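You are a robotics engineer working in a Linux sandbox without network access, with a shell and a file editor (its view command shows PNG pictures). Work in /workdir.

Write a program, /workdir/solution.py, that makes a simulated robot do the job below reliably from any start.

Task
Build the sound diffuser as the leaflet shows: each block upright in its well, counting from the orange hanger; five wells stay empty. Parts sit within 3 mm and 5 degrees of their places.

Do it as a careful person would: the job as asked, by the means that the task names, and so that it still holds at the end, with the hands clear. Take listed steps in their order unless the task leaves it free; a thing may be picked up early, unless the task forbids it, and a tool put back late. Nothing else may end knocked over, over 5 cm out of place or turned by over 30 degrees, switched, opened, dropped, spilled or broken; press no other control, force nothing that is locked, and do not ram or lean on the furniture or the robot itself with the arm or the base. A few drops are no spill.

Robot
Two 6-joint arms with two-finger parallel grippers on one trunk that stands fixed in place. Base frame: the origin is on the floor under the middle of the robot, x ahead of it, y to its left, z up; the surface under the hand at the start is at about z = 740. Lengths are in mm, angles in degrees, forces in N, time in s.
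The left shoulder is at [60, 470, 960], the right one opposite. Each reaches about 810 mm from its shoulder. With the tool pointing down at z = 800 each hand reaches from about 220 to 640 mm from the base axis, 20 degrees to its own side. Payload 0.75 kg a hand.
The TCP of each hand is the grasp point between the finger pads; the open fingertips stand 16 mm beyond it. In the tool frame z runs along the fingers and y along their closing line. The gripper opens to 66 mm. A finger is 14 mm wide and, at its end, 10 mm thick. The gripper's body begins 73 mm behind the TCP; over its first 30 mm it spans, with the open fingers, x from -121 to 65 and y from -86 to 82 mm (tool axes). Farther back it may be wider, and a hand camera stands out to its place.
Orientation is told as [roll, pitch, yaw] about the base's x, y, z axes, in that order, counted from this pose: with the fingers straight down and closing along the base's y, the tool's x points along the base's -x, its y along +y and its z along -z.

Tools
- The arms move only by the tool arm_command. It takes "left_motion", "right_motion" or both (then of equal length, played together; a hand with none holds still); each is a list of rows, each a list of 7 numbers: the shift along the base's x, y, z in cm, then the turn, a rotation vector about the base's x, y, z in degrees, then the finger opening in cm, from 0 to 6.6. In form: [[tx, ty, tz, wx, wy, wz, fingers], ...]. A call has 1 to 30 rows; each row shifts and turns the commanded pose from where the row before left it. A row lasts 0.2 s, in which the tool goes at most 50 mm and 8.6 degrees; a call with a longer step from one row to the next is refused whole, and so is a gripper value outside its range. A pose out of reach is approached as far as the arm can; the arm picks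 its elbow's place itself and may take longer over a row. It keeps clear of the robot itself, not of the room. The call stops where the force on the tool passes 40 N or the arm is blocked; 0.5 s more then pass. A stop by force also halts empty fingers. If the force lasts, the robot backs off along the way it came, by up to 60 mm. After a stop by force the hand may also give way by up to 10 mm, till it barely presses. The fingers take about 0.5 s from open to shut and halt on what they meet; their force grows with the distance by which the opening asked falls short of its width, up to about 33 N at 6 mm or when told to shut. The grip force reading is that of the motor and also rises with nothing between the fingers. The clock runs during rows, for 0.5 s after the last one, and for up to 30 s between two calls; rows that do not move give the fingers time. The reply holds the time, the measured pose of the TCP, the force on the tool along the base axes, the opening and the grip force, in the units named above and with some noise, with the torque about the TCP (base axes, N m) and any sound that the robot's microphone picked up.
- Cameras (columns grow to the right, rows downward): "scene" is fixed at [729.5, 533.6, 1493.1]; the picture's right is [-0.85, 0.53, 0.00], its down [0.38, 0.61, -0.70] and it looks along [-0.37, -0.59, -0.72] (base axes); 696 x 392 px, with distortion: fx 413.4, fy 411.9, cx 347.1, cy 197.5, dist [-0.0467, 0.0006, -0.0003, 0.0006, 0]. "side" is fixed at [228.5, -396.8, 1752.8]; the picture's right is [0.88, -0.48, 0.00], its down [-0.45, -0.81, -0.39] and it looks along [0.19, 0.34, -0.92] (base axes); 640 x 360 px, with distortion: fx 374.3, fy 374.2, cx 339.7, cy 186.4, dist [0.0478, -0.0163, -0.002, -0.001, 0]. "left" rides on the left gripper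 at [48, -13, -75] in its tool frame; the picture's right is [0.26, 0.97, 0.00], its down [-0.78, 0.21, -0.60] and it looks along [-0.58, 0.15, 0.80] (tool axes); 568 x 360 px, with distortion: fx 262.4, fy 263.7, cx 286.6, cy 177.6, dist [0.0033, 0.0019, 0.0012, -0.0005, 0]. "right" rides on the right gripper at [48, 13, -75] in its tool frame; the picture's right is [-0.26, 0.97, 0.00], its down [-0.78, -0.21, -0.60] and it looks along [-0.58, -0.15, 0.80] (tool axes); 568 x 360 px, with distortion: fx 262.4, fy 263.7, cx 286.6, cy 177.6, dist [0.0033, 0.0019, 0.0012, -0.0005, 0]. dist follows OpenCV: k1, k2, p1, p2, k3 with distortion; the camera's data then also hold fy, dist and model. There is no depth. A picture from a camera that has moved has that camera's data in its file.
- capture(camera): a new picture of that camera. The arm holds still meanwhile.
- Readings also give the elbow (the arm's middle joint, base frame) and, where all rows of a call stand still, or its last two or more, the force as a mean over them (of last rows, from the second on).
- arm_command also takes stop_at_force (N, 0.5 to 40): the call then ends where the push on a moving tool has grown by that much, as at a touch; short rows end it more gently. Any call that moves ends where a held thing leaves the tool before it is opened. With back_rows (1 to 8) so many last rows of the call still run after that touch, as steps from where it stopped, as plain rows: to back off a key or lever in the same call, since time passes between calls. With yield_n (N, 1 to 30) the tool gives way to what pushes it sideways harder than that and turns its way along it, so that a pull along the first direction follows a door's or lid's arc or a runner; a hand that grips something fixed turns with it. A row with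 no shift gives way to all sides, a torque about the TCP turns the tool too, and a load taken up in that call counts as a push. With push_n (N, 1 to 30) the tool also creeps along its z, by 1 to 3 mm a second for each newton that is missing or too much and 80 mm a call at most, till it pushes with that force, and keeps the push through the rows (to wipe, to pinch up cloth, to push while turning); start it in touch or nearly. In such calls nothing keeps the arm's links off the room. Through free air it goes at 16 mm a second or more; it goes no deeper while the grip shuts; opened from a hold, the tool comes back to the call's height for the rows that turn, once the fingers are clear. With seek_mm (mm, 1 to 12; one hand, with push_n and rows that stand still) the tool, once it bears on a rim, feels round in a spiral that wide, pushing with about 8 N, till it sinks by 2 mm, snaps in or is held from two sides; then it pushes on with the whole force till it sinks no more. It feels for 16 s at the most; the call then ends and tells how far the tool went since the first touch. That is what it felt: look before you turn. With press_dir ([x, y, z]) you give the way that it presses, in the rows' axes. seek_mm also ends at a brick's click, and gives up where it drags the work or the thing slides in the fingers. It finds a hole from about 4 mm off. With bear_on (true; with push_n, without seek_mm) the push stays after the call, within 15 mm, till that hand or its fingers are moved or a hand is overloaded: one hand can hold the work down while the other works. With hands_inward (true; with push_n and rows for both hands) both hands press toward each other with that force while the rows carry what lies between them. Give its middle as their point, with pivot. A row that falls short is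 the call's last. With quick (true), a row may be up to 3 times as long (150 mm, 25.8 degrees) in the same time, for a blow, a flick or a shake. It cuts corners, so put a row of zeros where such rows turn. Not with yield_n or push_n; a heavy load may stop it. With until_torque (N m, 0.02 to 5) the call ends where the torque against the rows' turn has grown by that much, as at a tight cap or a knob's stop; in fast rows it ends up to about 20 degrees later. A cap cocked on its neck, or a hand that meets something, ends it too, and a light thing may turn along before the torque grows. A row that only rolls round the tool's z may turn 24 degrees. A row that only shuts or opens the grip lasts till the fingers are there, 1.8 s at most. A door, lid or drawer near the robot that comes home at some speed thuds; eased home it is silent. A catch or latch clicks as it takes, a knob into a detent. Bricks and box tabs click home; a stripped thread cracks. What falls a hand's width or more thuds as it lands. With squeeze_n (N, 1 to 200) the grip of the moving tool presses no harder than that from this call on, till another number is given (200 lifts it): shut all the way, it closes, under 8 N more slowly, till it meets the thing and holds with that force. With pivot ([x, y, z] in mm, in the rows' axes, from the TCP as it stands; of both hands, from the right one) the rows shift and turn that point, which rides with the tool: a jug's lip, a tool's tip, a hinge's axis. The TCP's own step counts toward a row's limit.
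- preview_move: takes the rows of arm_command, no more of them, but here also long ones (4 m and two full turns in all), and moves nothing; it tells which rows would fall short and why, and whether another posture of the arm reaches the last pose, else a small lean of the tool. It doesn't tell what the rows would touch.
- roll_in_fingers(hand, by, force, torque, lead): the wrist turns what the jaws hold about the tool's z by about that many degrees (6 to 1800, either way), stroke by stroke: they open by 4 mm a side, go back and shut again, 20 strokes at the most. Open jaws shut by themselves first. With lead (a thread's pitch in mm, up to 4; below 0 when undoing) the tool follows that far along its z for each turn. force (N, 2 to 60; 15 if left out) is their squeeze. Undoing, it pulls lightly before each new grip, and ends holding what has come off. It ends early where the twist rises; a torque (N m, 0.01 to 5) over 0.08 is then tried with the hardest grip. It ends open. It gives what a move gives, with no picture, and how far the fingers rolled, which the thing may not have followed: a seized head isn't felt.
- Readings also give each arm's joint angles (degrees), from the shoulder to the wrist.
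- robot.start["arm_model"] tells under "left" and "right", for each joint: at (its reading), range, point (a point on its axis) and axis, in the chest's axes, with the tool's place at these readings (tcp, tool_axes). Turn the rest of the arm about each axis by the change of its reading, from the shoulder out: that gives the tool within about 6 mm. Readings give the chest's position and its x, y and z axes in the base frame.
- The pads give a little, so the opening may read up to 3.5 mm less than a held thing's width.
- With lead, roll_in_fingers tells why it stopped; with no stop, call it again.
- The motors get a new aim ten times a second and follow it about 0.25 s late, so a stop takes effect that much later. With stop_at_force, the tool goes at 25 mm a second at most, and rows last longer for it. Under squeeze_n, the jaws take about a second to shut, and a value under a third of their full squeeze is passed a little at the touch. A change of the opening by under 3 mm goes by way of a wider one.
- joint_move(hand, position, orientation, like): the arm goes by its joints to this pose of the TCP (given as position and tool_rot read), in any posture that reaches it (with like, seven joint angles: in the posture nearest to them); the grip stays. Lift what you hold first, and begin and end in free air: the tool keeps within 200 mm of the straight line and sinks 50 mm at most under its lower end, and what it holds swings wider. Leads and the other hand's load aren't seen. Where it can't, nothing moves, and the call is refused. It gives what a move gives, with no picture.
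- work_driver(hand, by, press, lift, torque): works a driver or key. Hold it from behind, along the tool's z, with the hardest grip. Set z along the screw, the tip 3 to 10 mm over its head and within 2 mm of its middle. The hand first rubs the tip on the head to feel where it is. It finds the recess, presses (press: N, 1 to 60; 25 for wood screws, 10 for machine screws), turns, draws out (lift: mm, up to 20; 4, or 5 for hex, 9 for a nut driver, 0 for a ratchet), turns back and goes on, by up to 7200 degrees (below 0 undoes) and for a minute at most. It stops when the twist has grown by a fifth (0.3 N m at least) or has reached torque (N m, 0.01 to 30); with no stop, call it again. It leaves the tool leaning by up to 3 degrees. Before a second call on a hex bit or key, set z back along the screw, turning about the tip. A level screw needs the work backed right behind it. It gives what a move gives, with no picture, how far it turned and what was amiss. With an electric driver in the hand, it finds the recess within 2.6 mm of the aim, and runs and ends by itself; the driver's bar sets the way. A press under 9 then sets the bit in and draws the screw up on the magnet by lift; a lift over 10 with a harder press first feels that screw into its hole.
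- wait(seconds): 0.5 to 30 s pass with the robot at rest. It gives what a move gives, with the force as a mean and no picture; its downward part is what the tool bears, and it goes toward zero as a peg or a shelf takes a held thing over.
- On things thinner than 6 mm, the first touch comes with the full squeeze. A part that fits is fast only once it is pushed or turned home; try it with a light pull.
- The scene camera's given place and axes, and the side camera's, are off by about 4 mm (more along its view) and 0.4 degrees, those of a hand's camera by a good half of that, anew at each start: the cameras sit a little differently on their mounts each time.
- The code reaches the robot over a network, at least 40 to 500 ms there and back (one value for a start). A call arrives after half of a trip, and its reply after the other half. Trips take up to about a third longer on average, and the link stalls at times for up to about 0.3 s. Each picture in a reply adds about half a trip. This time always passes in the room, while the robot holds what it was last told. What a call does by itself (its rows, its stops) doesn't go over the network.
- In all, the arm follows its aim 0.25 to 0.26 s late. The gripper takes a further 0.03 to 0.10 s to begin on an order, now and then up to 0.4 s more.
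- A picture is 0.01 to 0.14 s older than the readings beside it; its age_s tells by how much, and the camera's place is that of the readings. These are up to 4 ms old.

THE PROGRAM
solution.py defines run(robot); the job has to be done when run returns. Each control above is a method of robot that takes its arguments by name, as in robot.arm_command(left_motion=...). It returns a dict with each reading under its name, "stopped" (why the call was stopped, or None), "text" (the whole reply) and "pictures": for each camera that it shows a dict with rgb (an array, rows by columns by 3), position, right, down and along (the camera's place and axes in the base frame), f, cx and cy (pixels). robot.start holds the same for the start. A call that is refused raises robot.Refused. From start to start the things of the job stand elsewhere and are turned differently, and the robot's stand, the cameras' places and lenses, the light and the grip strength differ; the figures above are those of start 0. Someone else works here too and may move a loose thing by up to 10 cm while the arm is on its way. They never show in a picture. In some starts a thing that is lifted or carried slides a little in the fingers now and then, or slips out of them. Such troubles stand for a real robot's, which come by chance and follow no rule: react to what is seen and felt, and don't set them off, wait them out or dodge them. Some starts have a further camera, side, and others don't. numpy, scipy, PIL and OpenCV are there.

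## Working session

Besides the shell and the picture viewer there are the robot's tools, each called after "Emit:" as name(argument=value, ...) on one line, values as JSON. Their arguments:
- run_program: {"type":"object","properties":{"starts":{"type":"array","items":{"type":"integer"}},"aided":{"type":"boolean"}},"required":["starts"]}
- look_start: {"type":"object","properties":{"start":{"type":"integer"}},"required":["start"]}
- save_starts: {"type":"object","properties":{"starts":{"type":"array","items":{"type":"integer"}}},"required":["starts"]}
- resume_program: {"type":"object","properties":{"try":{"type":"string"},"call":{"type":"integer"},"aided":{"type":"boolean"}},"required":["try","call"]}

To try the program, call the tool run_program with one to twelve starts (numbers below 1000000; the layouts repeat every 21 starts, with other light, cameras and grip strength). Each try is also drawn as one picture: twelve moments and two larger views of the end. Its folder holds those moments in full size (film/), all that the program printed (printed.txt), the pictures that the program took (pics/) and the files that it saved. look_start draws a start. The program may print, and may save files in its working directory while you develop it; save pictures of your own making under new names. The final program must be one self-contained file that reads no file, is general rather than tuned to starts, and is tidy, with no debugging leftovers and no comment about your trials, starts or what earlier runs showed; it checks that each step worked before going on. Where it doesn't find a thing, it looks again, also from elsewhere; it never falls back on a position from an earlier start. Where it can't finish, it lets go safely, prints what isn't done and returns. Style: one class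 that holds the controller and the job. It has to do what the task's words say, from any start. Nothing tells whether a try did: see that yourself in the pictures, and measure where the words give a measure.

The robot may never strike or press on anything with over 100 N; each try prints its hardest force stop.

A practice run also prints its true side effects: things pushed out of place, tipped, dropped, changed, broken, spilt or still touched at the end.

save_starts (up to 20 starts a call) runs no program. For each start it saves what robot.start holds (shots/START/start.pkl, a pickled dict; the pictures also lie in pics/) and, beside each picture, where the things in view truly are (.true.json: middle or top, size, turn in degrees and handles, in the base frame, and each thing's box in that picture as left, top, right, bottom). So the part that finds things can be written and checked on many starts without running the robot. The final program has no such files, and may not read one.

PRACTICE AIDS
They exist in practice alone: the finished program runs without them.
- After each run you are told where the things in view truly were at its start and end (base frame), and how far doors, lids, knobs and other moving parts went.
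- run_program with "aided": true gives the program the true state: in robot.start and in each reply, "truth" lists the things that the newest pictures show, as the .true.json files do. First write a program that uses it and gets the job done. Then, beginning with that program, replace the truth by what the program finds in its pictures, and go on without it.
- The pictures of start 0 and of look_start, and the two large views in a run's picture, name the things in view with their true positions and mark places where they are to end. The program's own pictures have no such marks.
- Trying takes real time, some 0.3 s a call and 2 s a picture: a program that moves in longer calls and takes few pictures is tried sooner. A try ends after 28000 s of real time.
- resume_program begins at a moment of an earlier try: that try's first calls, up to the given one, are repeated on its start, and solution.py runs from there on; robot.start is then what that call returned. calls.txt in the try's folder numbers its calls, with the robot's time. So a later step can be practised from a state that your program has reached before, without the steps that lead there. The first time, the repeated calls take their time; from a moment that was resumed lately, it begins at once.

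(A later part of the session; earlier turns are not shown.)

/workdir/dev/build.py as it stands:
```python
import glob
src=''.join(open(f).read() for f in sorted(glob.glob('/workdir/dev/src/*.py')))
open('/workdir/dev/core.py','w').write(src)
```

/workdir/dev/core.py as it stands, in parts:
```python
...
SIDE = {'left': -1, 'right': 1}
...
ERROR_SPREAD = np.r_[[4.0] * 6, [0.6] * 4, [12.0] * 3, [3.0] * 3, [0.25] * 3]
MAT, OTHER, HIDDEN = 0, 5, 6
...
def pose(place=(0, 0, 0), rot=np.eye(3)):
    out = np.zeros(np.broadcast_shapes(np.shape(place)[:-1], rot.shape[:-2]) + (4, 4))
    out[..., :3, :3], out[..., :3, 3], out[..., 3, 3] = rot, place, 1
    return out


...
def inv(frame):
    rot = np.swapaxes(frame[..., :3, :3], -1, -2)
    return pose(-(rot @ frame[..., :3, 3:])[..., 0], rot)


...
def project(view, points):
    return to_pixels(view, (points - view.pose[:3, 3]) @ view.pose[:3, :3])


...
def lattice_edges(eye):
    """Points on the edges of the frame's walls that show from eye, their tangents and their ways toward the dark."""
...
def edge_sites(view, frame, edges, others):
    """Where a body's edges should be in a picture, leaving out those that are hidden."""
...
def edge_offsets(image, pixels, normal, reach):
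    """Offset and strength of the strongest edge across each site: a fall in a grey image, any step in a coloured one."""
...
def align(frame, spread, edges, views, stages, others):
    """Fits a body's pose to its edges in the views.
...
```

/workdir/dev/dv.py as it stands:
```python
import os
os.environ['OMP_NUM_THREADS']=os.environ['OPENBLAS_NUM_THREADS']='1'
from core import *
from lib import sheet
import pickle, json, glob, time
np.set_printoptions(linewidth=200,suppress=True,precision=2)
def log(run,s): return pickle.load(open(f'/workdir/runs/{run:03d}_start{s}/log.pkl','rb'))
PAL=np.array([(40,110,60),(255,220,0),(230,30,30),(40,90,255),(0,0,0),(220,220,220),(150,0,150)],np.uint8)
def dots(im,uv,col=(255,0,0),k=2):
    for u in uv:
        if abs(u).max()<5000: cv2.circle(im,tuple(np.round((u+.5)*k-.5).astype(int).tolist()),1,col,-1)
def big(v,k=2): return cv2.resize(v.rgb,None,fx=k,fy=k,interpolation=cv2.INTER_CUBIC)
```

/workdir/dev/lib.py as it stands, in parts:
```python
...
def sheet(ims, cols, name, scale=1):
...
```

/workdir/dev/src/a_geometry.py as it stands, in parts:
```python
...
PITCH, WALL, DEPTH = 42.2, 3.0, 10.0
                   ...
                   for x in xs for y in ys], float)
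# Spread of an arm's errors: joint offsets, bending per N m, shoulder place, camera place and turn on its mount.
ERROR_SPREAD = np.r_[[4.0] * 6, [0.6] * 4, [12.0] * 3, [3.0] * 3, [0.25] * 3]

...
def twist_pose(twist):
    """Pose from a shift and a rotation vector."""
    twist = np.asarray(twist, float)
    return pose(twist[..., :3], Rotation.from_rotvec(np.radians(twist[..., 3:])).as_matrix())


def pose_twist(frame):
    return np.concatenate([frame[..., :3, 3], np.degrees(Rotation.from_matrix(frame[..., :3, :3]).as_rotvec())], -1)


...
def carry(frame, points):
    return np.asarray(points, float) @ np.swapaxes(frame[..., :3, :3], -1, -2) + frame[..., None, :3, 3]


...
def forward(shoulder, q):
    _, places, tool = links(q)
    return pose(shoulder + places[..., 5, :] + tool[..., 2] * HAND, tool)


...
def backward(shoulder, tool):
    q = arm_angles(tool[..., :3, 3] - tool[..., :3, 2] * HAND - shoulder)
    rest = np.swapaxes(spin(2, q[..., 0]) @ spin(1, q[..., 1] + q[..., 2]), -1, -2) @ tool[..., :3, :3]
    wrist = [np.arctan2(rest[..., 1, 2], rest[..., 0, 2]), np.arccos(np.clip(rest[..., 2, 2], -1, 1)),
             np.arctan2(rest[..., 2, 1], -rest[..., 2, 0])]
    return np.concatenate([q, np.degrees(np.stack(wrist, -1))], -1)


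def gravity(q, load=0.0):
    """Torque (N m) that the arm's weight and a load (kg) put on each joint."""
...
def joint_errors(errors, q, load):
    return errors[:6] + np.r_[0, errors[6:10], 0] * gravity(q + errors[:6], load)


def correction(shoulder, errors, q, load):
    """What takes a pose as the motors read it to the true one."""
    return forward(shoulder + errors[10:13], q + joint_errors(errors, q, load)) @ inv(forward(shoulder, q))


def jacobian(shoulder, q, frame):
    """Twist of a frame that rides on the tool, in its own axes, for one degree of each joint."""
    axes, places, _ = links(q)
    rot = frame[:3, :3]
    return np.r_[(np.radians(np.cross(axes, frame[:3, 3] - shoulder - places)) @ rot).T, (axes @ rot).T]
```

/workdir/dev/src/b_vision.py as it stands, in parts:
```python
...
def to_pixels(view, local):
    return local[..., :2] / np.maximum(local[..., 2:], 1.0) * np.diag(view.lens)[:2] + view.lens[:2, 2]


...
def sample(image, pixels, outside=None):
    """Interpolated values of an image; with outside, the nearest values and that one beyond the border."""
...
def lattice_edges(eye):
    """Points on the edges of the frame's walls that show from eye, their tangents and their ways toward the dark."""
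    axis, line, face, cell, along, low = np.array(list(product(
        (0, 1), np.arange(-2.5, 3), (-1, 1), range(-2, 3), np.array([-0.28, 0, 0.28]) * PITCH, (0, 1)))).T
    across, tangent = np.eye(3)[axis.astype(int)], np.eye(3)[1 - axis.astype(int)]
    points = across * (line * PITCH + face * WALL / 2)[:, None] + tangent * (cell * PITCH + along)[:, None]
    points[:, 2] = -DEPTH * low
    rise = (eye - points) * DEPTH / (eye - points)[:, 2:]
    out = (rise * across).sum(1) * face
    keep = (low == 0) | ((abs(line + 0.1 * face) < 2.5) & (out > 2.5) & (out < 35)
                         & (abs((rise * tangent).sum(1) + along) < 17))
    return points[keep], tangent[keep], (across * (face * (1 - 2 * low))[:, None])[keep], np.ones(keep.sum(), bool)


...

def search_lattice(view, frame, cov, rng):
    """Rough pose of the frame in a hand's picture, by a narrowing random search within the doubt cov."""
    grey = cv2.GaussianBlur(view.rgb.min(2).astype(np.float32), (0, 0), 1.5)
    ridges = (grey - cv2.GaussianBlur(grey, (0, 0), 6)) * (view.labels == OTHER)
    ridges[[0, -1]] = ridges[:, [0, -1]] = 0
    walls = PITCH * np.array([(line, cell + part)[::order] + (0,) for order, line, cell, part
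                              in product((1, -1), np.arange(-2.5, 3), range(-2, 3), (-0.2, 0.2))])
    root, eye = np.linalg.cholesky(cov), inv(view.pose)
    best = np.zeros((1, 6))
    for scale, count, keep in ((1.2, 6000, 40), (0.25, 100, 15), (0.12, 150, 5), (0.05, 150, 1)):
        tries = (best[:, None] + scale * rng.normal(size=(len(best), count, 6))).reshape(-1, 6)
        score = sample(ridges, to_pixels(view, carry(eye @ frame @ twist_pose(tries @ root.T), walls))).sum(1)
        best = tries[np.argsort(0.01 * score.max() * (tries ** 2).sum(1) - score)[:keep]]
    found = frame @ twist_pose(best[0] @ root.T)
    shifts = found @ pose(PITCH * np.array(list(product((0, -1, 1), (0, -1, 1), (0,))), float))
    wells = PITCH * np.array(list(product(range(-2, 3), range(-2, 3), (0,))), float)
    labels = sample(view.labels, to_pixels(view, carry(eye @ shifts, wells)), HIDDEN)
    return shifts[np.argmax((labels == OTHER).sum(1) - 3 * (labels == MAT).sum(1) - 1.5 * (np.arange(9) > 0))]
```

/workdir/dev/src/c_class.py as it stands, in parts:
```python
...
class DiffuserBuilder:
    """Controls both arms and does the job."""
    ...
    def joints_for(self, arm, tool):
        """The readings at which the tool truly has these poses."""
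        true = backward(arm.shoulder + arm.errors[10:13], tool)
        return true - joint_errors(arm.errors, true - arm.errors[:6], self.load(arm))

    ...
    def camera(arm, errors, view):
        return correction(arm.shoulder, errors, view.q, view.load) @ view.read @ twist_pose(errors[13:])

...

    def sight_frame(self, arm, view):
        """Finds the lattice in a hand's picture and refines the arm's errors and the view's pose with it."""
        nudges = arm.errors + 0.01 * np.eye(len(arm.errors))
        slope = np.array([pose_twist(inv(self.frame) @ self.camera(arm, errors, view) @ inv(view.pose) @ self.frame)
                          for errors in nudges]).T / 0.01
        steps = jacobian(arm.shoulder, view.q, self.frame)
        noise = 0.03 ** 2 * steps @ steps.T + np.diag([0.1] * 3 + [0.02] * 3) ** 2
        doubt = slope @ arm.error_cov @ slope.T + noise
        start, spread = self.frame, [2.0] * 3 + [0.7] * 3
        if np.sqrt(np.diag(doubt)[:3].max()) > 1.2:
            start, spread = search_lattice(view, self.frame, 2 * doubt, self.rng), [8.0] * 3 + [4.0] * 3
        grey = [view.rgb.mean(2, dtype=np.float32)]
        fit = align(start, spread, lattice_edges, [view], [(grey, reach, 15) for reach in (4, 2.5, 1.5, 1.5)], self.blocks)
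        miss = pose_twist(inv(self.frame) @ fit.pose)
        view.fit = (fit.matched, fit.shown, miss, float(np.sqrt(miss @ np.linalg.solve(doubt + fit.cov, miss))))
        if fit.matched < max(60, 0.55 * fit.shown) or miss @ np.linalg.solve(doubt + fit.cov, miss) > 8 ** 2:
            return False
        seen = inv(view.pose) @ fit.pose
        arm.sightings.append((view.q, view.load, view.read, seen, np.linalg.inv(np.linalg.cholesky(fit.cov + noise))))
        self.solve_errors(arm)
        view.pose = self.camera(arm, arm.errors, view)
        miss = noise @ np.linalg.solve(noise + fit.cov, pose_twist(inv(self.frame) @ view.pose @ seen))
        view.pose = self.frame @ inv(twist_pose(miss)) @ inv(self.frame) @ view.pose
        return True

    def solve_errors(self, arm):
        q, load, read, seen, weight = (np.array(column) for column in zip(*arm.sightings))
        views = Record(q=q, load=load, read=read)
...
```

View /workdir/dev/z.png

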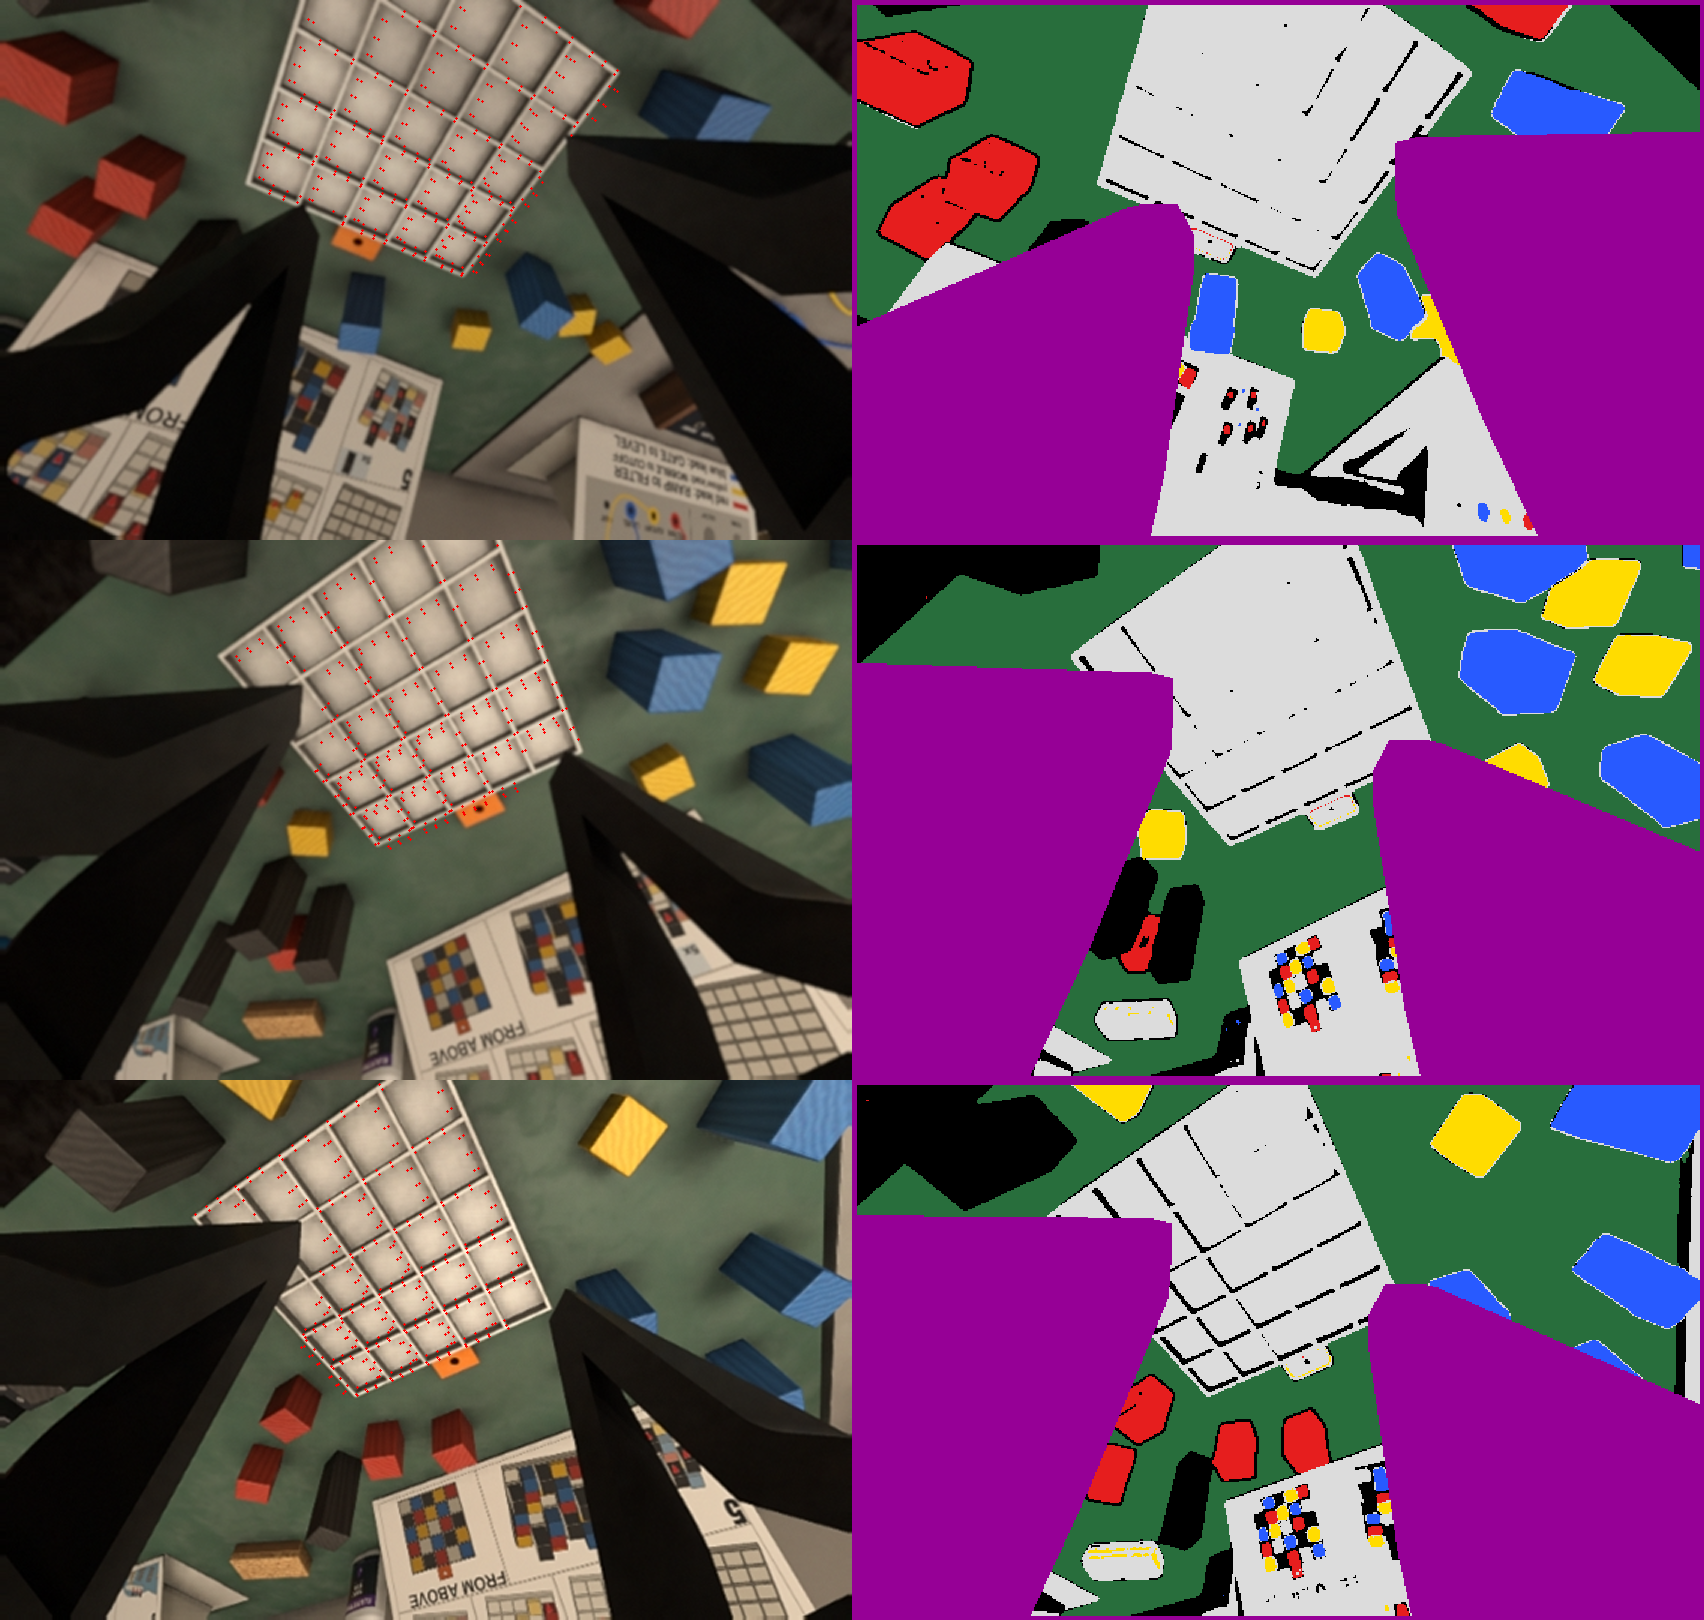

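```bash
cd /workdir/dev; python - <<'E'
import re
p='src/b_vision.py'; s=open(p).read()
s=s.replace("""    grey = cv2.GaussianBlur(view.rgb.min(2).astype(np.float32), (0, 0), 1.5)
    ridges = (grey - cv2.GaussianBlur(grey, (0, 0), 6)) * (view.labels == OTHER)
    ridges[[0, -1]] = ridges[:, [0, -1]] = 0
""","""    grey = cv2.GaussianBlur(view.rgb.min(2).astype(np.float32), (0, 0), 0.7)
    ridges = cv2.morphologyEx(grey, cv2.MORPH_TOPHAT, np.ones((9, 9), np.uint8)) * (view.labels == OTHER)
    ridges = np.minimum(ridges / np.percentile(ridges[ridges > 0], 85), 1) - 0.5 * (view.labels == MAT)
    ridges[[0, -1]] = ridges[:, [0, -1]] = 0
""")
s=s.replace("""    for scale, count, keep in ((1.2, 6000, 40), (0.25, 100, 15), (0.12, 150, 5), (0.05, 150, 1)):
        tries = (best[:, None] + scale * rng.normal(size=(len(best), count, 6))).reshape(-1, 6)
        score = sample(ridges, to_pixels(view, carry(eye @ frame @ twist_pose(tries @ root.T), walls))).sum(1)
        best = tries[np.argsort(0.01 * score.max() * (tries ** 2).sum(1) - score)[:keep]]
""","""    for scale, count, keep, blur in ((1.2, 6000, 40, 3), (0.3, 100, 30, 2.5), (0.15, 100, 20, 2), (0.08, 100, 10, 1.5),
                                     (0.04, 100, 1, 1)):
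        tries = (best[:, None] + scale * rng.normal(size=(len(best), count, 6))).reshape(-1, 6)
        pixels = to_pixels(view, carry(eye @ frame @ twist_pose(tries @ root.T), walls))
        score = sample(cv2.GaussianBlur(ridges.astype(np.float32), (0, 0), blur), pixels).sum(1)
        best = tries[np.argsort(0.005 * abs(score.max()) * (tries ** 2).sum(1) - score)[:keep]]
""")
open(p,'w').write(s)
p='src/c_class.py'; s=open(p).read()
s=s.replace("max(60, 0.55 * fit.shown)","max(60, 0.7 * fit.shown)").replace("> 1.2:\n","> 0.9:\n").replace("2 * doubt, self.rng","2 * doubt + np.diag([2] * 3 + [0.1] * 3), self.rng")
open(p,'w').write(s)
E
python build.py; cat > recal.py <<'E'
from dv import *
import sys
def recal(run,s,verbose=True):
    L=log(run,s); b=DiffuserBuilder.__new__(DiffuserBuilder); b.arms=L['arms']; b.frame=L['frame']; b.blocks=[]; b.rng=np.random.default_rng(0)
    for arm in b.arms.values():
        arm.errors=np.zeros(len(ERROR_SPREAD)); arm.error_cov=np.diag(ERROR_SPREAD**2); arm.sightings=[]; o=[]
        for v in L['views']:
            if v.name==arm.name:
                v.pose=b.camera(arm,arm.errors,v); v.ok=b.sight_frame(arm,v); o.append('%s%d/%.1f'%('' if v.ok else '!',100*v.fit[0]/max(v.fit[1],1),v.fit[3]))
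        q,load,read,seen,w=(np.array(c) for c in zip(*arm.sightings)); m=pose_twist(inv(b.frame)@b.camera(arm,arm.errors,Record(q=q,load=load,read=read))@seen)
        if verbose: print(s,arm.name,' '.join(o)); print('   rms',np.sqrt((m[:12]**2).mean(0)),arm.errors[6:10],arm.errors[13:])
    return b,L
if __name__=='__main__':
    for s in(0,1,2,3,7,20):
        b,L=recal(7,s); pickle.dump((b,L),open(f'cal7_{s}.pkl','wb'))
E
time python recal.py
```

```text
0 left 94/0.7 90/1.1 92/1.6 88/2.0 82/1.1 92/1.4 80/0.9 87/0.9 86/3.2 93/1.9 90/1.1 94/1.2 91/1.1 87/2.5 !97/1.8 !0/0.0 91/2.7 !0/0.0
   rms [0.22 0.17 0.29 0.11 0.11 0.03] [ 0.01 -0.16 -0.2  -0.08] [ 0.12 -0.9  -7.74 -0.11 -0.26 -0.2 ]
0 right 86/1.1 91/1.4 96/2.9 91/1.7 85/2.0 96/1.2 73/1.8 85/1.6 80/3.1 88/0.9 91/1.4 95/1.2 85/2.9 97/2.4 74/2.2 !88/2.2 92/1.1 !100/0.7
   rms [0.19 0.17 0.25 0.11 0.15 0.04] [ 0.01 -0.12 -0.37 -0.15] [-0.98 -1.92 -5.69 -0.18  0.15  0.13]
1 left 100/1.4 100/1.3 98/1.7 97/1.6 88/1.4 99/1.3 79/1.5 94/1.7 88/1.6 96/1.2 97/1.4 97/1.3 95/2.4 96/1.3 96/1.5 !100/0.7 96/1.3 !0/0.0
   rms [0.21 0.17 0.23 0.05 0.11 0.02] [-0.   -0.1  -0.33 -0.16] [ 0.1   1.36 -4.06 -0.21  0.19  0.09]
1 right 99/0.6 99/1.4 100/1.1 100/1.0 90/2.8 98/1.2 82/3.0 95/1.2 86/4.4 93/2.2 93/2.3 98/0.8 97/2.7 99/1.9 97/2.0 !0/0.0 98/3.8 !0/0.0
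   rms [0.35 0.4  0.39 0.12 0.12 0.04] [-0.03 -0.05 -0.21 -0.46] [ 1.42 -0.82 -0.93  0.04  0.04  0.01]
2 left !29/4.3 !25/4.9 !17/5.9 !39/8.1 !23/7.1 98/1.3 91/1.3 97/1.6 90/3.0 94/2.1 92/1.0 97/0.8 99/1.3 97/1.2 !94/0.9 !0/0.0 95/1.5 !0/0.0
   rms [0.26 0.17 0.2  0.14 0.11 0.04] [ 0.   -0.12 -0.39 -0.07] [ 0.46  0.81 -7.65 -0.1  -0.18 -0.13]
2 right 94/0.5 97/0.8 98/2.9 89/1.5 85/2.4 98/1.3 74/1.7 89/1.4 84/2.3 93/1.1 92/1.4 96/1.1 88/3.0 91/2.6 77/1.6 !100/2.6 98/1.5 !100/1.3
   rms [0.18 0.25 0.25 0.12 0.12 0.03] [-0.   -0.05 -0.33 -0.23] [-1.27  2.03 -0.03 -0.36  0.08  0.08]
3 left 100/0.4 99/1.3 99/1.6 100/1.6 90/2.9 98/2.1 87/4.1 98/1.8 89/3.5 99/2.1 96/2.9 97/1.6 99/2.5 86/3.2 80/3.7 !0/0.0 98/5.1 !0/0.0
   rms [0.3  0.42 0.73 0.11 0.15 0.06] [ 0.04 -0.02 -0.49  0.03] [-0.25  0.98  0.82  0.2   0.03  0.  ]
3 right 99/1.9 98/2.1 99/1.6 98/1.9 86/1.9 100/2.5 76/4.5 91/1.9 86/3.7 95/2.2 93/4.2 97/2.1 94/5.8 99/2.6 88/3.7 !100/0.8 97/3.1 !0/0.0
   rms [0.44 0.62 0.65 0.13 0.17 0.04] [ 0.02  0.39 -0.19  0.01] [ 1.13 -1.55 -2.45 -0.2  -0.13 -0.11]
7 left 93/0.7 99/1.3 97/1.5 98/1.6 86/2.2 97/1.5 78/1.2 93/1.9 86/3.7 89/3.1 92/3.4 90/0.9 92/1.9 100/2.6 !96/2.5 !0/0.0 91/1.5 !0/0.0
   rms [0.46 0.31 0.58 0.11 0.12 0.06] [ 0.01 -0.1  -0.23 -0.23] [-1.48  0.42  0.87 -0.2  -0.09 -0.06]
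7 right 87/1.0 89/1.5 96/2.8 90/2.1 86/1.8 96/1.6 71/2.8 85/1.6 78/2.1 86/3.1 90/1.1 94/1.5 82/3.1 96/1.3 73/2.5 !100/6.2 87/4.8 !0/0.0
   rms [0.21 0.41 0.33 0.12 0.15 0.04] [-0.   -0.16 -0.02 -0.03] [-0.63 -0.01 -4.24 -0.07 -0.02 -0.01]
20 left 94/0.6 99/1.1 97/2.5 92/1.3 86/1.8 98/1.8 78/2.4 92/1.7 87/2.7 95/1.3 93/1.1 97/0.8 82/3.4 !100/1.8 77/1.3 97/1.4 96/1.5 !100/1.7
   rms [0.22 0.22 0.24 0.08 0.14 0.04] [ 0.   -0.12 -0.23 -0.09] [-0.43 -0.16  0.84 -0.25  0.02  0.02]
20 right !30/3.8 99/1.0 100/1.3 99/0.6 91/1.2 99/1.3 90/1.0 99/1.4 88/2.2 95/1.3 93/1.1 99/1.3 99/1.1 !100/2.0 100/1.5 !100/2.3 99/1.2 !0/0.0
   rms [0.16 0.22 0.22 0.06 0.06 0.04] [ 0.   -0.18 -0.18 -0.18] [ 0.35 -0.61  1.72 -0.02 -0.14 -0.07]
real	1m8.235s
user	0m57.905s
sys	0m7.489s
```

```bash
cd /workdir/dev; cat > ba.py <<'E'
from dv import *
import core
def sites(b,v):
    grey=v.rgb.mean(2,dtype=np.float32)
    fit=align(b.frame,[3]*3+[1]*3,lattice_edges,[v],[([grey],r,15) for r in(2.5,1.5,1.5)],[])
    p,uv,n,o=edge_sites(v,fit.pose,lattice_edges,[]); off,st=edge_offsets(grey,uv,n,2)
    eye=carry(inv(fit.pose),[v.pose[:3,3]])[0]; P,T,Wy,_=lattice_edges(eye); idx=[np.where((P==x).all(1))[0][0] for x in p]; way=Wy[idx]
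    low=p[:,2]<-1; facing=((eye-p)*way).sum(1)>0; outer=(abs((p*abs(way)).sum(1))>106)
    cls=np.where(low,0,np.where(outer,3+facing,1+facing)); dist=np.linalg.norm(eye-p,axis=1)
    pxmm=((project(v,carry(fit.pose,p+way*.5))-uv)*n).sum(1)*2
    return Record(fit=fit,p=p,uv=uv,n=n,off=off,st=st,cls=cls,pxmm=pxmm,way=way,rise=abs(((eye-p)*way).sum(1))/eye[2])
if __name__=='__main__':
  for s in(0,1,3,7):
    b,L=pickle.load(open(f'cal7_{s}.pkl','rb'))
    for h in SIDE:
        S=[sites(b,v) for v in L['views'] if v.name==h and v.tag=='cal' and v.ok]
        off,st,cls,pm,rise=(np.concatenate([getattr(x,k) for x in S]) for k in('off','st','cls','pxmm','rise'))
        print(s,h)
        for c,name in enumerate(['low','top far','top facing','outer far','outer facing']):
            o=[]
            for lo,hi in((0,.5),(.5,.8),(.8,1.2),(1.2,3)):
                k=(cls==c)&(st>3)&(pm>lo)&(pm<=hi); o.append('%5.2f(%.2f,%3d,%2d)'%(np.median(off[k]),1.48*np.median(abs(off[k]-np.median(off[k]))),k.sum(),np.median(st[k])) if k.sum()>5 else ' '*18)
            print('   %-12s'%name,*o)
        if s>0: break
E
python ba.py
```

```text
0 left
   low          -0.10(0.15,128,42) -0.18(0.22,503,36) -0.26(0.25,287,32) -0.41(0.33, 21,22)
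   top far       1.16(0.36, 35,26)  0.58(0.27,402,15)  0.19(0.24,476,20)  0.10(0.32,105,24)
   top facing    0.07(0.15,147,49)  0.07(0.14,601,56)  0.03(0.16,489,57)  0.02(0.19,113,56)
   outer far     1.07(0.23, 86,57)  0.75(0.20,124,62)  0.41(0.18, 79,65)  0.15(0.42, 28,68)
   outer facing                     0.29(0.25, 20,39)  0.11(0.13, 91,44) -0.09(0.19, 25,47)
0 right
   low           0.01(0.26,109,34) -0.17(0.33,429,26) -0.21(0.26,439,20) -0.21(0.32, 43,19)
   top far       1.77(0.44, 48,13)  0.81(0.32,340,10)  0.27(0.25,678,14) -0.08(0.15,231,20)
   top facing    0.18(0.27,125,40)  0.15(0.15,498,48)  0.06(0.14,801,46) -0.05(0.18,283,42)
   outer far     1.51(0.24, 58,27)  0.95(0.20,160,41)  0.37(0.24,132,45)  0.10(0.15, 60,48)
   outer facing                                        0.27(0.05, 23,52) -0.07(0.09, 17,51)
1 left
   low          -0.05(0.15, 99,40) -0.15(0.19,435,32) -0.21(0.21,406,24) -0.31(0.21, 33,18)
   top far       1.50(0.42, 54, 9)  0.58(0.24,343,14)  0.11(0.16,669,19) -0.15(0.17,194,24)
   top facing    0.10(0.19,120,39)  0.09(0.14,507,49) -0.02(0.14,752,47) -0.12(0.14,246,47)
   outer far     1.29(0.17, 54,39)  0.67(0.16,167,48)  0.25(0.17,111,53)  0.09(0.13, 59,54)
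   outer facing                     0.38(0.04,  8,53)  0.13(0.06, 31,51) -0.05(0.05, 23,58)
3 left
   low          -0.15(0.12, 92,53) -0.21(0.17,461,45) -0.26(0.18,346,36) -0.20(0.14, 20,35)
   top far       1.19(0.27, 58, 9)  0.36(0.24,415,16) -0.02(0.16,634,23) -0.17(0.16,159,31)
   top facing    0.00(0.16,112,58)  0.02(0.11,552,65) -0.10(0.14,729,64) -0.17(0.14,163,59)
   outer far     0.98(0.16, 56,50)  0.45(0.15,151,59)  0.08(0.11,127,64) -0.13(0.27, 39,62)
   outer facing                     0.12(0.02,  8,59)  0.01(0.08, 33,54) -0.09(0.14, 46,55)
7 left
   low          -0.03(0.14,121,27) -0.16(0.19,476,25) -0.25(0.23,284,21) -0.31(0.29, 30,15)
   top far       1.45(0.39, 44,12)  0.63(0.29,438,11)  0.14(0.17,511,16) -0.13(0.13,116,22)
   top facing    0.10(0.17,140,32)  0.06(0.16,590,41) -0.01(0.14,509,41) -0.08(0.14,119,41)
   outer far     1.20(0.16, 84,36)  0.70(0.16,123,44)  0.26(0.13, 77,47) -0.01(0.17, 32,50)
   outer facing                     0.13(0.09, 18,32)  0.04(0.11, 85,32) -0.06(0.06, 30,29)
```

```bash
cd /workdir/dev; cat > z.py <<'E'
from dv import *
b,L=pickle.load(open('cal7_1.pkl','rb'))
V=[v for v in L['views'] if v.name=='left']; ims=[]
for v,(x,y) in((V[5],(180,10)),(V[7],(200,40))):
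    k=7; im=big(v,k); p,uv,n,o=edge_sites(v,b.frame,lattice_edges,[]); dots(im,uv,k=k); ims.append(im[y*k:(y+110)*k,x*k:(x+130)*k])
sheet(ims,2,'z.png')
E
python z.py
```

```text
(no output)
```

View /workdir/dev/z.png

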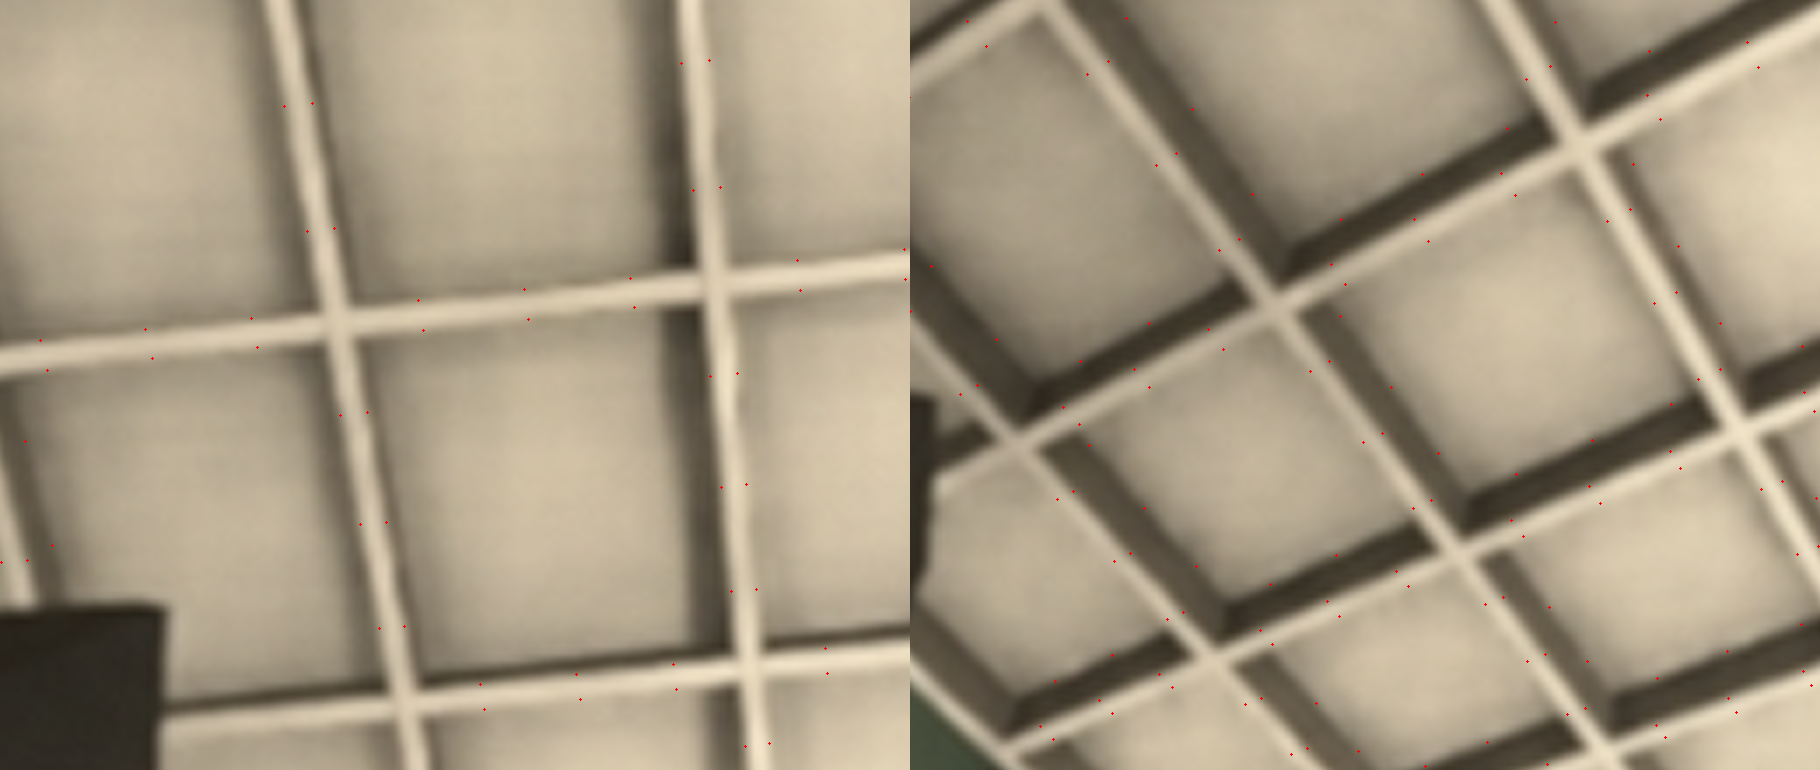

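```bash
cd /workdir/dev; cat > ba2.py <<'E'
from ba import *
import os
if not os.path.exists('sites.pkl'):
    D={}
    for s in(0,1,2,3,7,20):
        b,L=pickle.load(open(f'cal7_{s}.pkl','rb'))
        for h in SIDE:
            S=[]
            for v in L['views']:
                if v.name==h and v.fit[0]>100 and v.ok:
                    x=sites(b,v); x.v=Record(q=v.q,load=0.,read=v.read,lens=v.lens,pose=v.pose); S.append(x)
            D[s,h]=(b.arms[h],b.frame,S)
    pickle.dump(D,open('sites.pkl','wb'))
D=pickle.load(open('sites.pkl','rb'))
def meas(x,frame,minw,wall=3,depth=10,uselow=True,fs=1,pitch=42.2):
    k=(x.st>4)&((x.cls%2==0)|(x.pxmm*3>minw))&((x.cls>0)|uselow); p=x.p[k].copy(); low=x.cls[k]==0
    p+=x.way[k]*np.where(low,-1,1)[:,None]*(wall-3)/2; p[:,2]*=depth/10; p[:,:2]*=pitch/42.2
    v=Record(pose=x.v.pose,lens=x.v.lens*[[fs,1,1],[1,fs,1],[1,1,1]]); f=(x.uv[k]*x.n[k]).sum(1)+x.off[k]
    def res(t): return np.r_[(f-(project(v,carry(x.fit.pose@twist_pose(t[:6]),p))*x.n[k]).sum(1)-t[6])/.2,t[6]/.3]
    r=least_squares(res,np.zeros(7),loss='cauchy'); cov=np.linalg.inv(r.jac.T@r.jac)[:6,:6]*9
    return inv(v.pose)@x.fit.pose@twist_pose(r.x[:6]),cov,r.cost/len(f)
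def model(key,M,extra=False):
    arm,frame,S=D[key]; V=Record(q=np.array([x.v.q for x in S]),load=np.zeros(len(S)),read=np.array([x.v.read for x in S]))
    seen=np.array([m[0] for m in M]); W=[]
    for x,m in zip(S,M):
        J=jacobian(arm.shoulder,x.v.q,frame); W.append(np.linalg.inv(np.linalg.cholesky(m[1]+.03**2*J@J.T+np.diag([.1]*3+[.02]*3)**2)))
    W=np.array(W); sp=ERROR_SPREAD.copy(); sp[15]=5; tau=gravity(V.q); n={0:0,1:6,2:12,3:6,4:3}[extra]; sp=np.r_[sp,[1]*n]
    def miss(e):
        dq=joint_errors(e[:19],V.q,0.); sh=pose()
        if extra==1: dq=dq+e[19:]*(V.q-V.q.mean(0))/57
        if extra==2: dq=dq+e[19:25]*np.sin(np.radians(V.q))+e[25:]*np.cos(np.radians(V.q))
        if extra==3: dq=dq+e[19:]*np.tanh(tau*4)
        if extra==4: sh=twist_pose(np.r_[0,0,0,e[19:]])
        cam=sh@forward(arm.shoulder+e[10:13],V.q+dq)@inv(forward(arm.shoulder,V.q))@V.read@twist_pose(e[13:19])
        return pose_twist(inv(frame)@cam@seen)
    r=least_squares(lambda e:np.r_[(W@miss(e)[...,None]).ravel(),e/sp],np.r_[arm.errors,[0]*n],x_scale=sp)
    return r.cost*2/len(S)/6,np.sqrt((miss(r.x)[:11]**2).mean(0)),r.x
if __name__=='__main__':
  for o in(dict(minw=0),dict(minw=3),dict(minw=3,uselow=False),dict(minw=3,depth=10.4),dict(minw=3,wall=2.6),dict(minw=3,pitch=42),dict(minw=3,pitch=42.4),dict(minw=3,fs=1.005)):
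    R=[];C=[]
    for key in D:
        M=[meas(x,D[key][1],**o) for x in D[key][2]]; C.append(np.mean([m[2] for m in M])); R.append(model(key,M,0))
    print(o,np.mean(C).round(3),np.array([r[0] for r in R]),np.mean([r[1] for r in R],0))
  for e in(1,2,3,4):
    R=[model(key,[meas(x,D[key][1],minw=3) for x in D[key][2]],e) for key in D]
    print(e,np.array([r[0] for r in R]),np.mean([r[1] for r in R],0),R[6][2][19:],R[7][2][19:])
E
time python ba2.py
```

```text
{'minw': 0} 0.424 [0.33 0.42 0.33 0.66 0.29 0.46 1.08 1.41 0.58 0.74 0.45 0.22] [0.26 0.27 0.39 0.12 0.16 0.05]
{'minw': 3} 0.223 [0.26 0.32 0.27 0.72 0.25 0.32 0.84 1.12 0.51 0.74 0.39 0.19] [0.25 0.27 0.32 0.11 0.11 0.05]
{'minw': 3, 'uselow': False} 0.148 [0.27 0.24 0.25 0.47 0.19 0.27 0.99 1.26 0.4  0.58 0.35 0.17] [0.25 0.26 0.36 0.1  0.15 0.05]
{'minw': 3, 'depth': 10.4} 0.212 [0.25 0.32 0.26 0.77 0.23 0.35 0.8  1.02 0.5  0.78 0.41 0.18] [0.25 0.27 0.3  0.11 0.12 0.05]
{'minw': 3, 'wall': 2.6} 0.29 [0.37 0.33 0.3  0.67 0.27 0.33 0.86 1.28 0.49 0.73 0.39 0.23] [0.25 0.28 0.39 0.1  0.12 0.05]
{'minw': 3, 'pitch': 42} 0.221 [0.33 0.47 0.34 0.85 0.28 0.45 1.03 1.4  0.6  0.94 0.48 0.23] [0.28 0.31 0.34 0.11 0.11 0.06]
{'minw': 3, 'pitch': 42.4} 0.226 [0.35 0.43 0.43 0.81 0.35 0.48 0.84 1.07 0.6  0.79 0.49 0.33] [0.29 0.32 0.38 0.11 0.12 0.05]
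{'minw': 3, 'fs': 1.005} 0.228 [0.33 0.38 0.34 0.77 0.28 0.37 0.9  1.19 0.55 0.82 0.47 0.21] [0.31 0.28 0.36 0.11 0.12 0.05]
1 [0.24 0.29 0.25 0.61 0.24 0.3  0.71 1.   0.49 0.56 0.35 0.16] [0.28 0.23 0.31 0.1  0.11 0.05] [-0.35  0.17  0.17  0.46  0.16 -0.02] [-0.27 -0.39 -0.12  0.33 -0.03 -0.02]
2 [0.23 0.28 0.23 0.53 0.22 0.28 0.61 0.97 0.43 0.54 0.33 0.16] [0.25 0.22 0.29 0.1  0.1  0.05] [-0.18 -0.45  0.12  0.6  -0.81 -0.02 -0.41 -0.39  0.09  0.12 -0.27 -0.07] [ 0.09 -0.14 -0.05  0.38 -0.03 -0.03  0.5   0.25  0.15  0.04  0.05 -0.02]
3 [0.25 0.31 0.26 0.68 0.24 0.31 0.8  1.07 0.49 0.73 0.38 0.19] [0.25 0.26 0.31 0.1  0.11 0.05] [ 0.    0.1   0.08 -0.04 -0.23 -0.02] [ 0.    0.18  0.08 -0.17  0.15 -0.57]
4 [0.21 0.29 0.25 0.23 0.17 0.21 0.2  0.42 0.32 0.54 0.31 0.15] [0.2  0.2  0.24 0.08 0.07 0.04] [-0.12 -0.71 -0.68] [-0.52 -0.23  0.13]
real	1m50.183s
user	1m43.079s
sys	0m0.399s
```

```bash
cd /workdir/dev; python - <<'E'
p='src/b_vision.py'; s=open(p).read()
i=s.index("def search_lattice")
s=s[:i]+'''def search_lattice(view, frame, cov, rng):
    """Rough pose of the frame in a hand's picture, by a narrowing random search within the doubt cov."""
    grey = cv2.GaussianBlur(view.rgb.min(2).astype(np.float32), (0, 0), 0.7)
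    ridges = cv2.morphologyEx(grey, cv2.MORPH_TOPHAT, np.ones((9, 9), np.uint8)) * (view.labels == OTHER)
    ridges = np.minimum(ridges / (np.percentile(ridges[view.labels == OTHER], 85) + 1), 1).astype(np.float32)
    pale = (view.labels == OTHER).astype(np.float32) - (view.labels == MAT)

    def lines(*places):
        return PITCH * np.array([(place, along)[::order] + (0,) for order, place, along
                                 in product((1, -1), places, np.arange(-2.25, 2.5, 0.5))])

    walls, inside, outside = lines(*np.arange(-2.5, 3)), lines(-2.3, 2.3), lines(-2.75, 2.75)
    root, eye = np.linalg.cholesky(cov), inv(view.pose)
    best = np.zeros((1, 6))
    for scale, count, keep, blur, share in ((1.2, 4000, 30, 6, 0), (0.3, 100, 30, 3, 1), (0.15, 100, 20, 2, 2),
                                            (0.08, 100, 10, 1.5, 3), (0.04, 100, 1, 1, 4)):
        tries = (best[:, None] + scale * rng.normal(size=(len(best), count, 6))).reshape(-1, 6)
        local = eye @ frame @ twist_pose(tries @ root.T)
        score = sum(weight * sample(cv2.GaussianBlur(image, (0, 0), blur), to_pixels(view, carry(local, points))).sum(1)
                    for weight, image, points in ((share, ridges, walls), (1, pale, inside), (-1, pale, outside)))
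        best = tries[np.argsort(0.5 * (tries ** 2).sum(1) - score)[:keep]]
    return frame @ twist_pose(best[0] @ root.T)
'''
s=s.replace("""    keep = (low == 0) | ((abs(line + 0.1 * face) < 2.5) & (out > 2.5) & (out < 35)
                         & (abs((rise * tangent).sum(1) + along) < 17))
""","""    sharp = np.linalg.norm(eye - points, axis=1) * np.hypot(out, DEPTH) / DEPTH < 280
    in_well = (abs(line + 0.1 * face) < 2.5) & (out > 2.5) & (out < 35) & (abs((rise * tangent).sum(1) + along) < 17)
    keep = np.where(low, in_well, sharp | (out > 0))
""")
open(p,'w').write(s)
p='src/a_geometry.py'; s=open(p).read()
s=s.replace("shoulder place, camera place","place and lean of its foot, camera place").replace("[12.0] * 3, [3.0] * 3, [0.25] * 3]","[12.0] * 3, [0.6] * 2, 2.0, 2.0, 5.0, [0.25] * 3]")
s=s.replace('''def correction(''','''def foot(shoulder, errors):
    return twist_pose(np.r_[shoulder + errors[10:13], errors[13:15], 0])


def correction(''').replace("forward(shoulder + errors[10:13], q + joint_errors(errors, q, load)) @","foot(shoulder, errors) @ forward(0, q + joint_errors(errors, q, load)) @")
open(p,'w').write(s)
p='src/c_class.py'; s=open(p).read()
s=s.replace("errors[13:]","errors[15:]").replace("backward(arm.shoulder + arm.errors[10:13], tool)","backward(0, inv(foot(arm.shoulder, arm.errors)) @ tool)")
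a=s.index("        start, spread = self.frame, [2.0]"); b=s.index("        seen = inv(view.pose) @ fit.pose")
s=s[:a]+'''        grey = [view.rgb.mean(2, dtype=np.float32)]
        stages = [(grey, reach, 15) for reach in (4, 2.5, 1.5, 1.5)]
        for attempt in range(4 if search else 1):
            start, spread = self.frame, [2.0] * 3 + [0.7] * 3
            if attempt:
                start = search_lattice(view, self.frame, 2 * doubt + np.diag([2] * 3 + [0.1] * 3), self.rng)
            if attempt or len(arm.sightings) < 6:
                spread = [8.0] * 3 + [4.0] * 3
            fit = align(start, spread, lattice_edges, [view], stages, self.blocks)
            miss = pose_twist(inv(self.frame) @ fit.pose)
            view.fit = (fit.matched, fit.shown, miss, float(np.sqrt(miss @ np.linalg.solve(doubt + fit.cov, miss))))
            if fit.matched > max(50, 0.75 * fit.shown) and miss @ np.linalg.solve(doubt + fit.cov, miss) < 6 ** 2:
                break
        else:
            return False
'''+s[b:]
s=s.replace("def sight_frame(self, arm, view):","def sight_frame(self, arm, view, search=False):")
open(p,'w').write(s)
s=open('recal.py').read().replace("b.sight_frame(arm,v)","b.sight_frame(arm,v,v.tag=='cal')").replace("arm.errors[13:]","arm.errors[13:]")
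open('recal.py','w').write(s)
E
python build.py; time python recal.py
```

```text
0 left 99/0.7 100/1.0 100/1.3 95/2.0 98/0.6 99/1.7 100/1.1 100/0.9 100/1.7 100/0.6 98/0.7 100/0.8 100/1.1 100/0.8 !100/0.8 !0/0.0 100/1.7 !0/0.0
   rms [0.17 0.12 0.3  0.1  0.11 0.02] [-0.01 -0.05 -0.08 -0.12] [-0.25  0.05 -0.05 -0.59 -7.81 -0.08 -0.22 -0.17]
0 right 92/1.1 92/0.8 100/1.9 100/1.0 100/1.4 98/1.3 99/1.9 97/2.0 98/1.6 93/0.7 96/1.2 98/1.0 92/1.4 100/1.9 100/1.6 !100/1.4 98/1.6 !100/0.6
   rms [0.14 0.12 0.25 0.06 0.07 0.05] [ 0.01 -0.06 -0.3  -0.19] [ 0.13  0.06 -0.74 -1.96 -5.87 -0.21  0.1   0.1 ]
1 left 100/1.4 100/1.4 99/1.7 99/1.1 99/0.9 100/1.5 100/1.7 99/2.0 99/0.8 99/1.0 100/0.8 99/1.2 100/1.0 100/1.3 100/0.9 !0/0.0 100/1.4 !0/0.0
   rms [0.22 0.17 0.22 0.06 0.07 0.03] [-0.   -0.06 -0.27 -0.13] [-0.05  0.08 -0.09  1.22 -4.13 -0.23  0.23  0.12]
1 right 100/0.6 100/1.2 100/1.1 100/1.0 100/1.5 100/0.9 99/1.7 99/1.1 99/1.5 98/0.8 99/1.7 99/1.0 98/1.4 100/1.7 !100/0.5 !0/0.0 100/1.4 !0/0.0
   rms [0.23 0.14 0.16 0.06 0.06 0.03] [-0.01 -0.04 -0.26 -0.34] [ 0.15  0.46  1.6  -1.07 -1.47 -0.05 -0.03 -0.05]
2 left 100/1.3 100/1.3 100/0.9 100/0.9 99/0.9 98/1.4 99/1.2 100/1.2 99/1.4 100/0.8 100/0.8 100/0.5 100/0.3 !100/1.3 !100/0.7 !0/0.0 100/0.9 !0/0.0
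   rms [0.15 0.14 0.15 0.07 0.04 0.03] [ 0.01 -0.09 -0.19 -0.07] [-0.37 -0.06  0.23  0.47 -7.57 -0.1  -0.13 -0.1 ]
2 right 100/0.5 100/0.3 100/1.8 98/1.2 98/1.3 98/0.9 99/0.9 99/1.4 99/1.3 99/0.8 97/0.6 96/1.1 99/1.7 91/1.2 96/1.5 !100/1.1 100/1.1 !100/1.0
   rms [0.14 0.11 0.16 0.06 0.04 0.03] [ 0.   -0.05 -0.35 -0.21] [-0.01  0.3  -1.12  1.84 -0.15 -0.4   0.03  0.04]
3 left 100/0.3 100/1.1 100/1.4 100/1.5 99/1.5 100/0.9 100/0.8 98/0.9 99/1.4 99/0.9 96/1.2 96/1.6 100/0.7 90/1.1 !80/1.4 !0/0.0 100/0.8 !0/0.0
   rms [0.17 0.2  0.23 0.03 0.05 0.03] [ 0.02 -0.15 -0.16  0.01] [-0.15 -0.74 -0.24  0.85  1.69  0.24 -0.04 -0.04]
3 right 100/1.9 100/1.6 100/1.3 100/1.2 99/1.2 100/1.2 97/2.5 99/1.8 100/1.0 99/0.7 98/1.5 99/1.2 100/2.7 100/1.6 100/1.7 !0/0.0 100/1.8 !0/0.0
   rms [0.25 0.32 0.24 0.07 0.08 0.04] [-0.    0.31 -0.3  -0.3 ] [-0.47 -0.27  0.9  -0.98 -2.61 -0.13 -0.04 -0.05]
7 left 100/0.7 100/1.0 99/1.2 100/1.4 100/1.1 98/1.1 100/1.5 100/2.2 100/1.6 100/0.9 100/2.1 100/0.9 100/1.8 !100/1.5 !100/0.4 !0/0.0 100/1.4 !0/0.0
   rms [0.27 0.24 0.34 0.05 0.06 0.05] [ 0.01  0.09 -0.1  -0.25] [-0.29  0.21 -1.77  0.44  0.8  -0.21 -0.02  0.01]
7 right 93/0.9 89/1.0 100/1.7 100/0.8 99/1.0 98/2.4 98/2.0 98/2.0 98/2.8 93/2.4 96/1.0 97/1.4 95/2.4 100/2.2 98/2.3 !100/3.7 95/3.0 !0/0.0
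   rms [0.26 0.38 0.33 0.09 0.09 0.06] [ 0.02 -0.2  -0.12  0.03] [-0.1   0.49 -0.47 -0.23 -4.78 -0.15 -0.07 -0.05]
20 left 98/0.7 100/0.8 98/1.4 100/1.0 98/1.2 100/2.4 100/2.0 100/1.9 100/2.2 100/1.3 99/0.6 100/1.0 97/1.6 !100/1.5 100/1.4 !100/1.0 100/0.9 !100/1.4
   rms [0.22 0.2  0.25 0.08 0.06 0.05] [ 0.01 -0.19 -0.17 -0.04] [ 0.02  0.29 -0.63 -0.56  0.92 -0.31  0.06  0.05]
20 right 100/1.1 100/1.0 100/0.4 100/0.8 99/1.5 100/0.8 98/0.8 100/1.0 100/1.3 100/0.6 100/0.9 100/1.0 100/1.2 !100/1.2 100/0.7 !100/0.9 100/0.6 !0/0.0
   rms [0.11 0.18 0.13 0.04 0.03 0.02] [ 0.01 -0.15 -0.23 -0.18] [-0.07  0.21  0.35 -0.6   1.58 -0.04 -0.15 -0.09]
real	0m33.906s
user	0m32.923s
sys	0m0.954s
```

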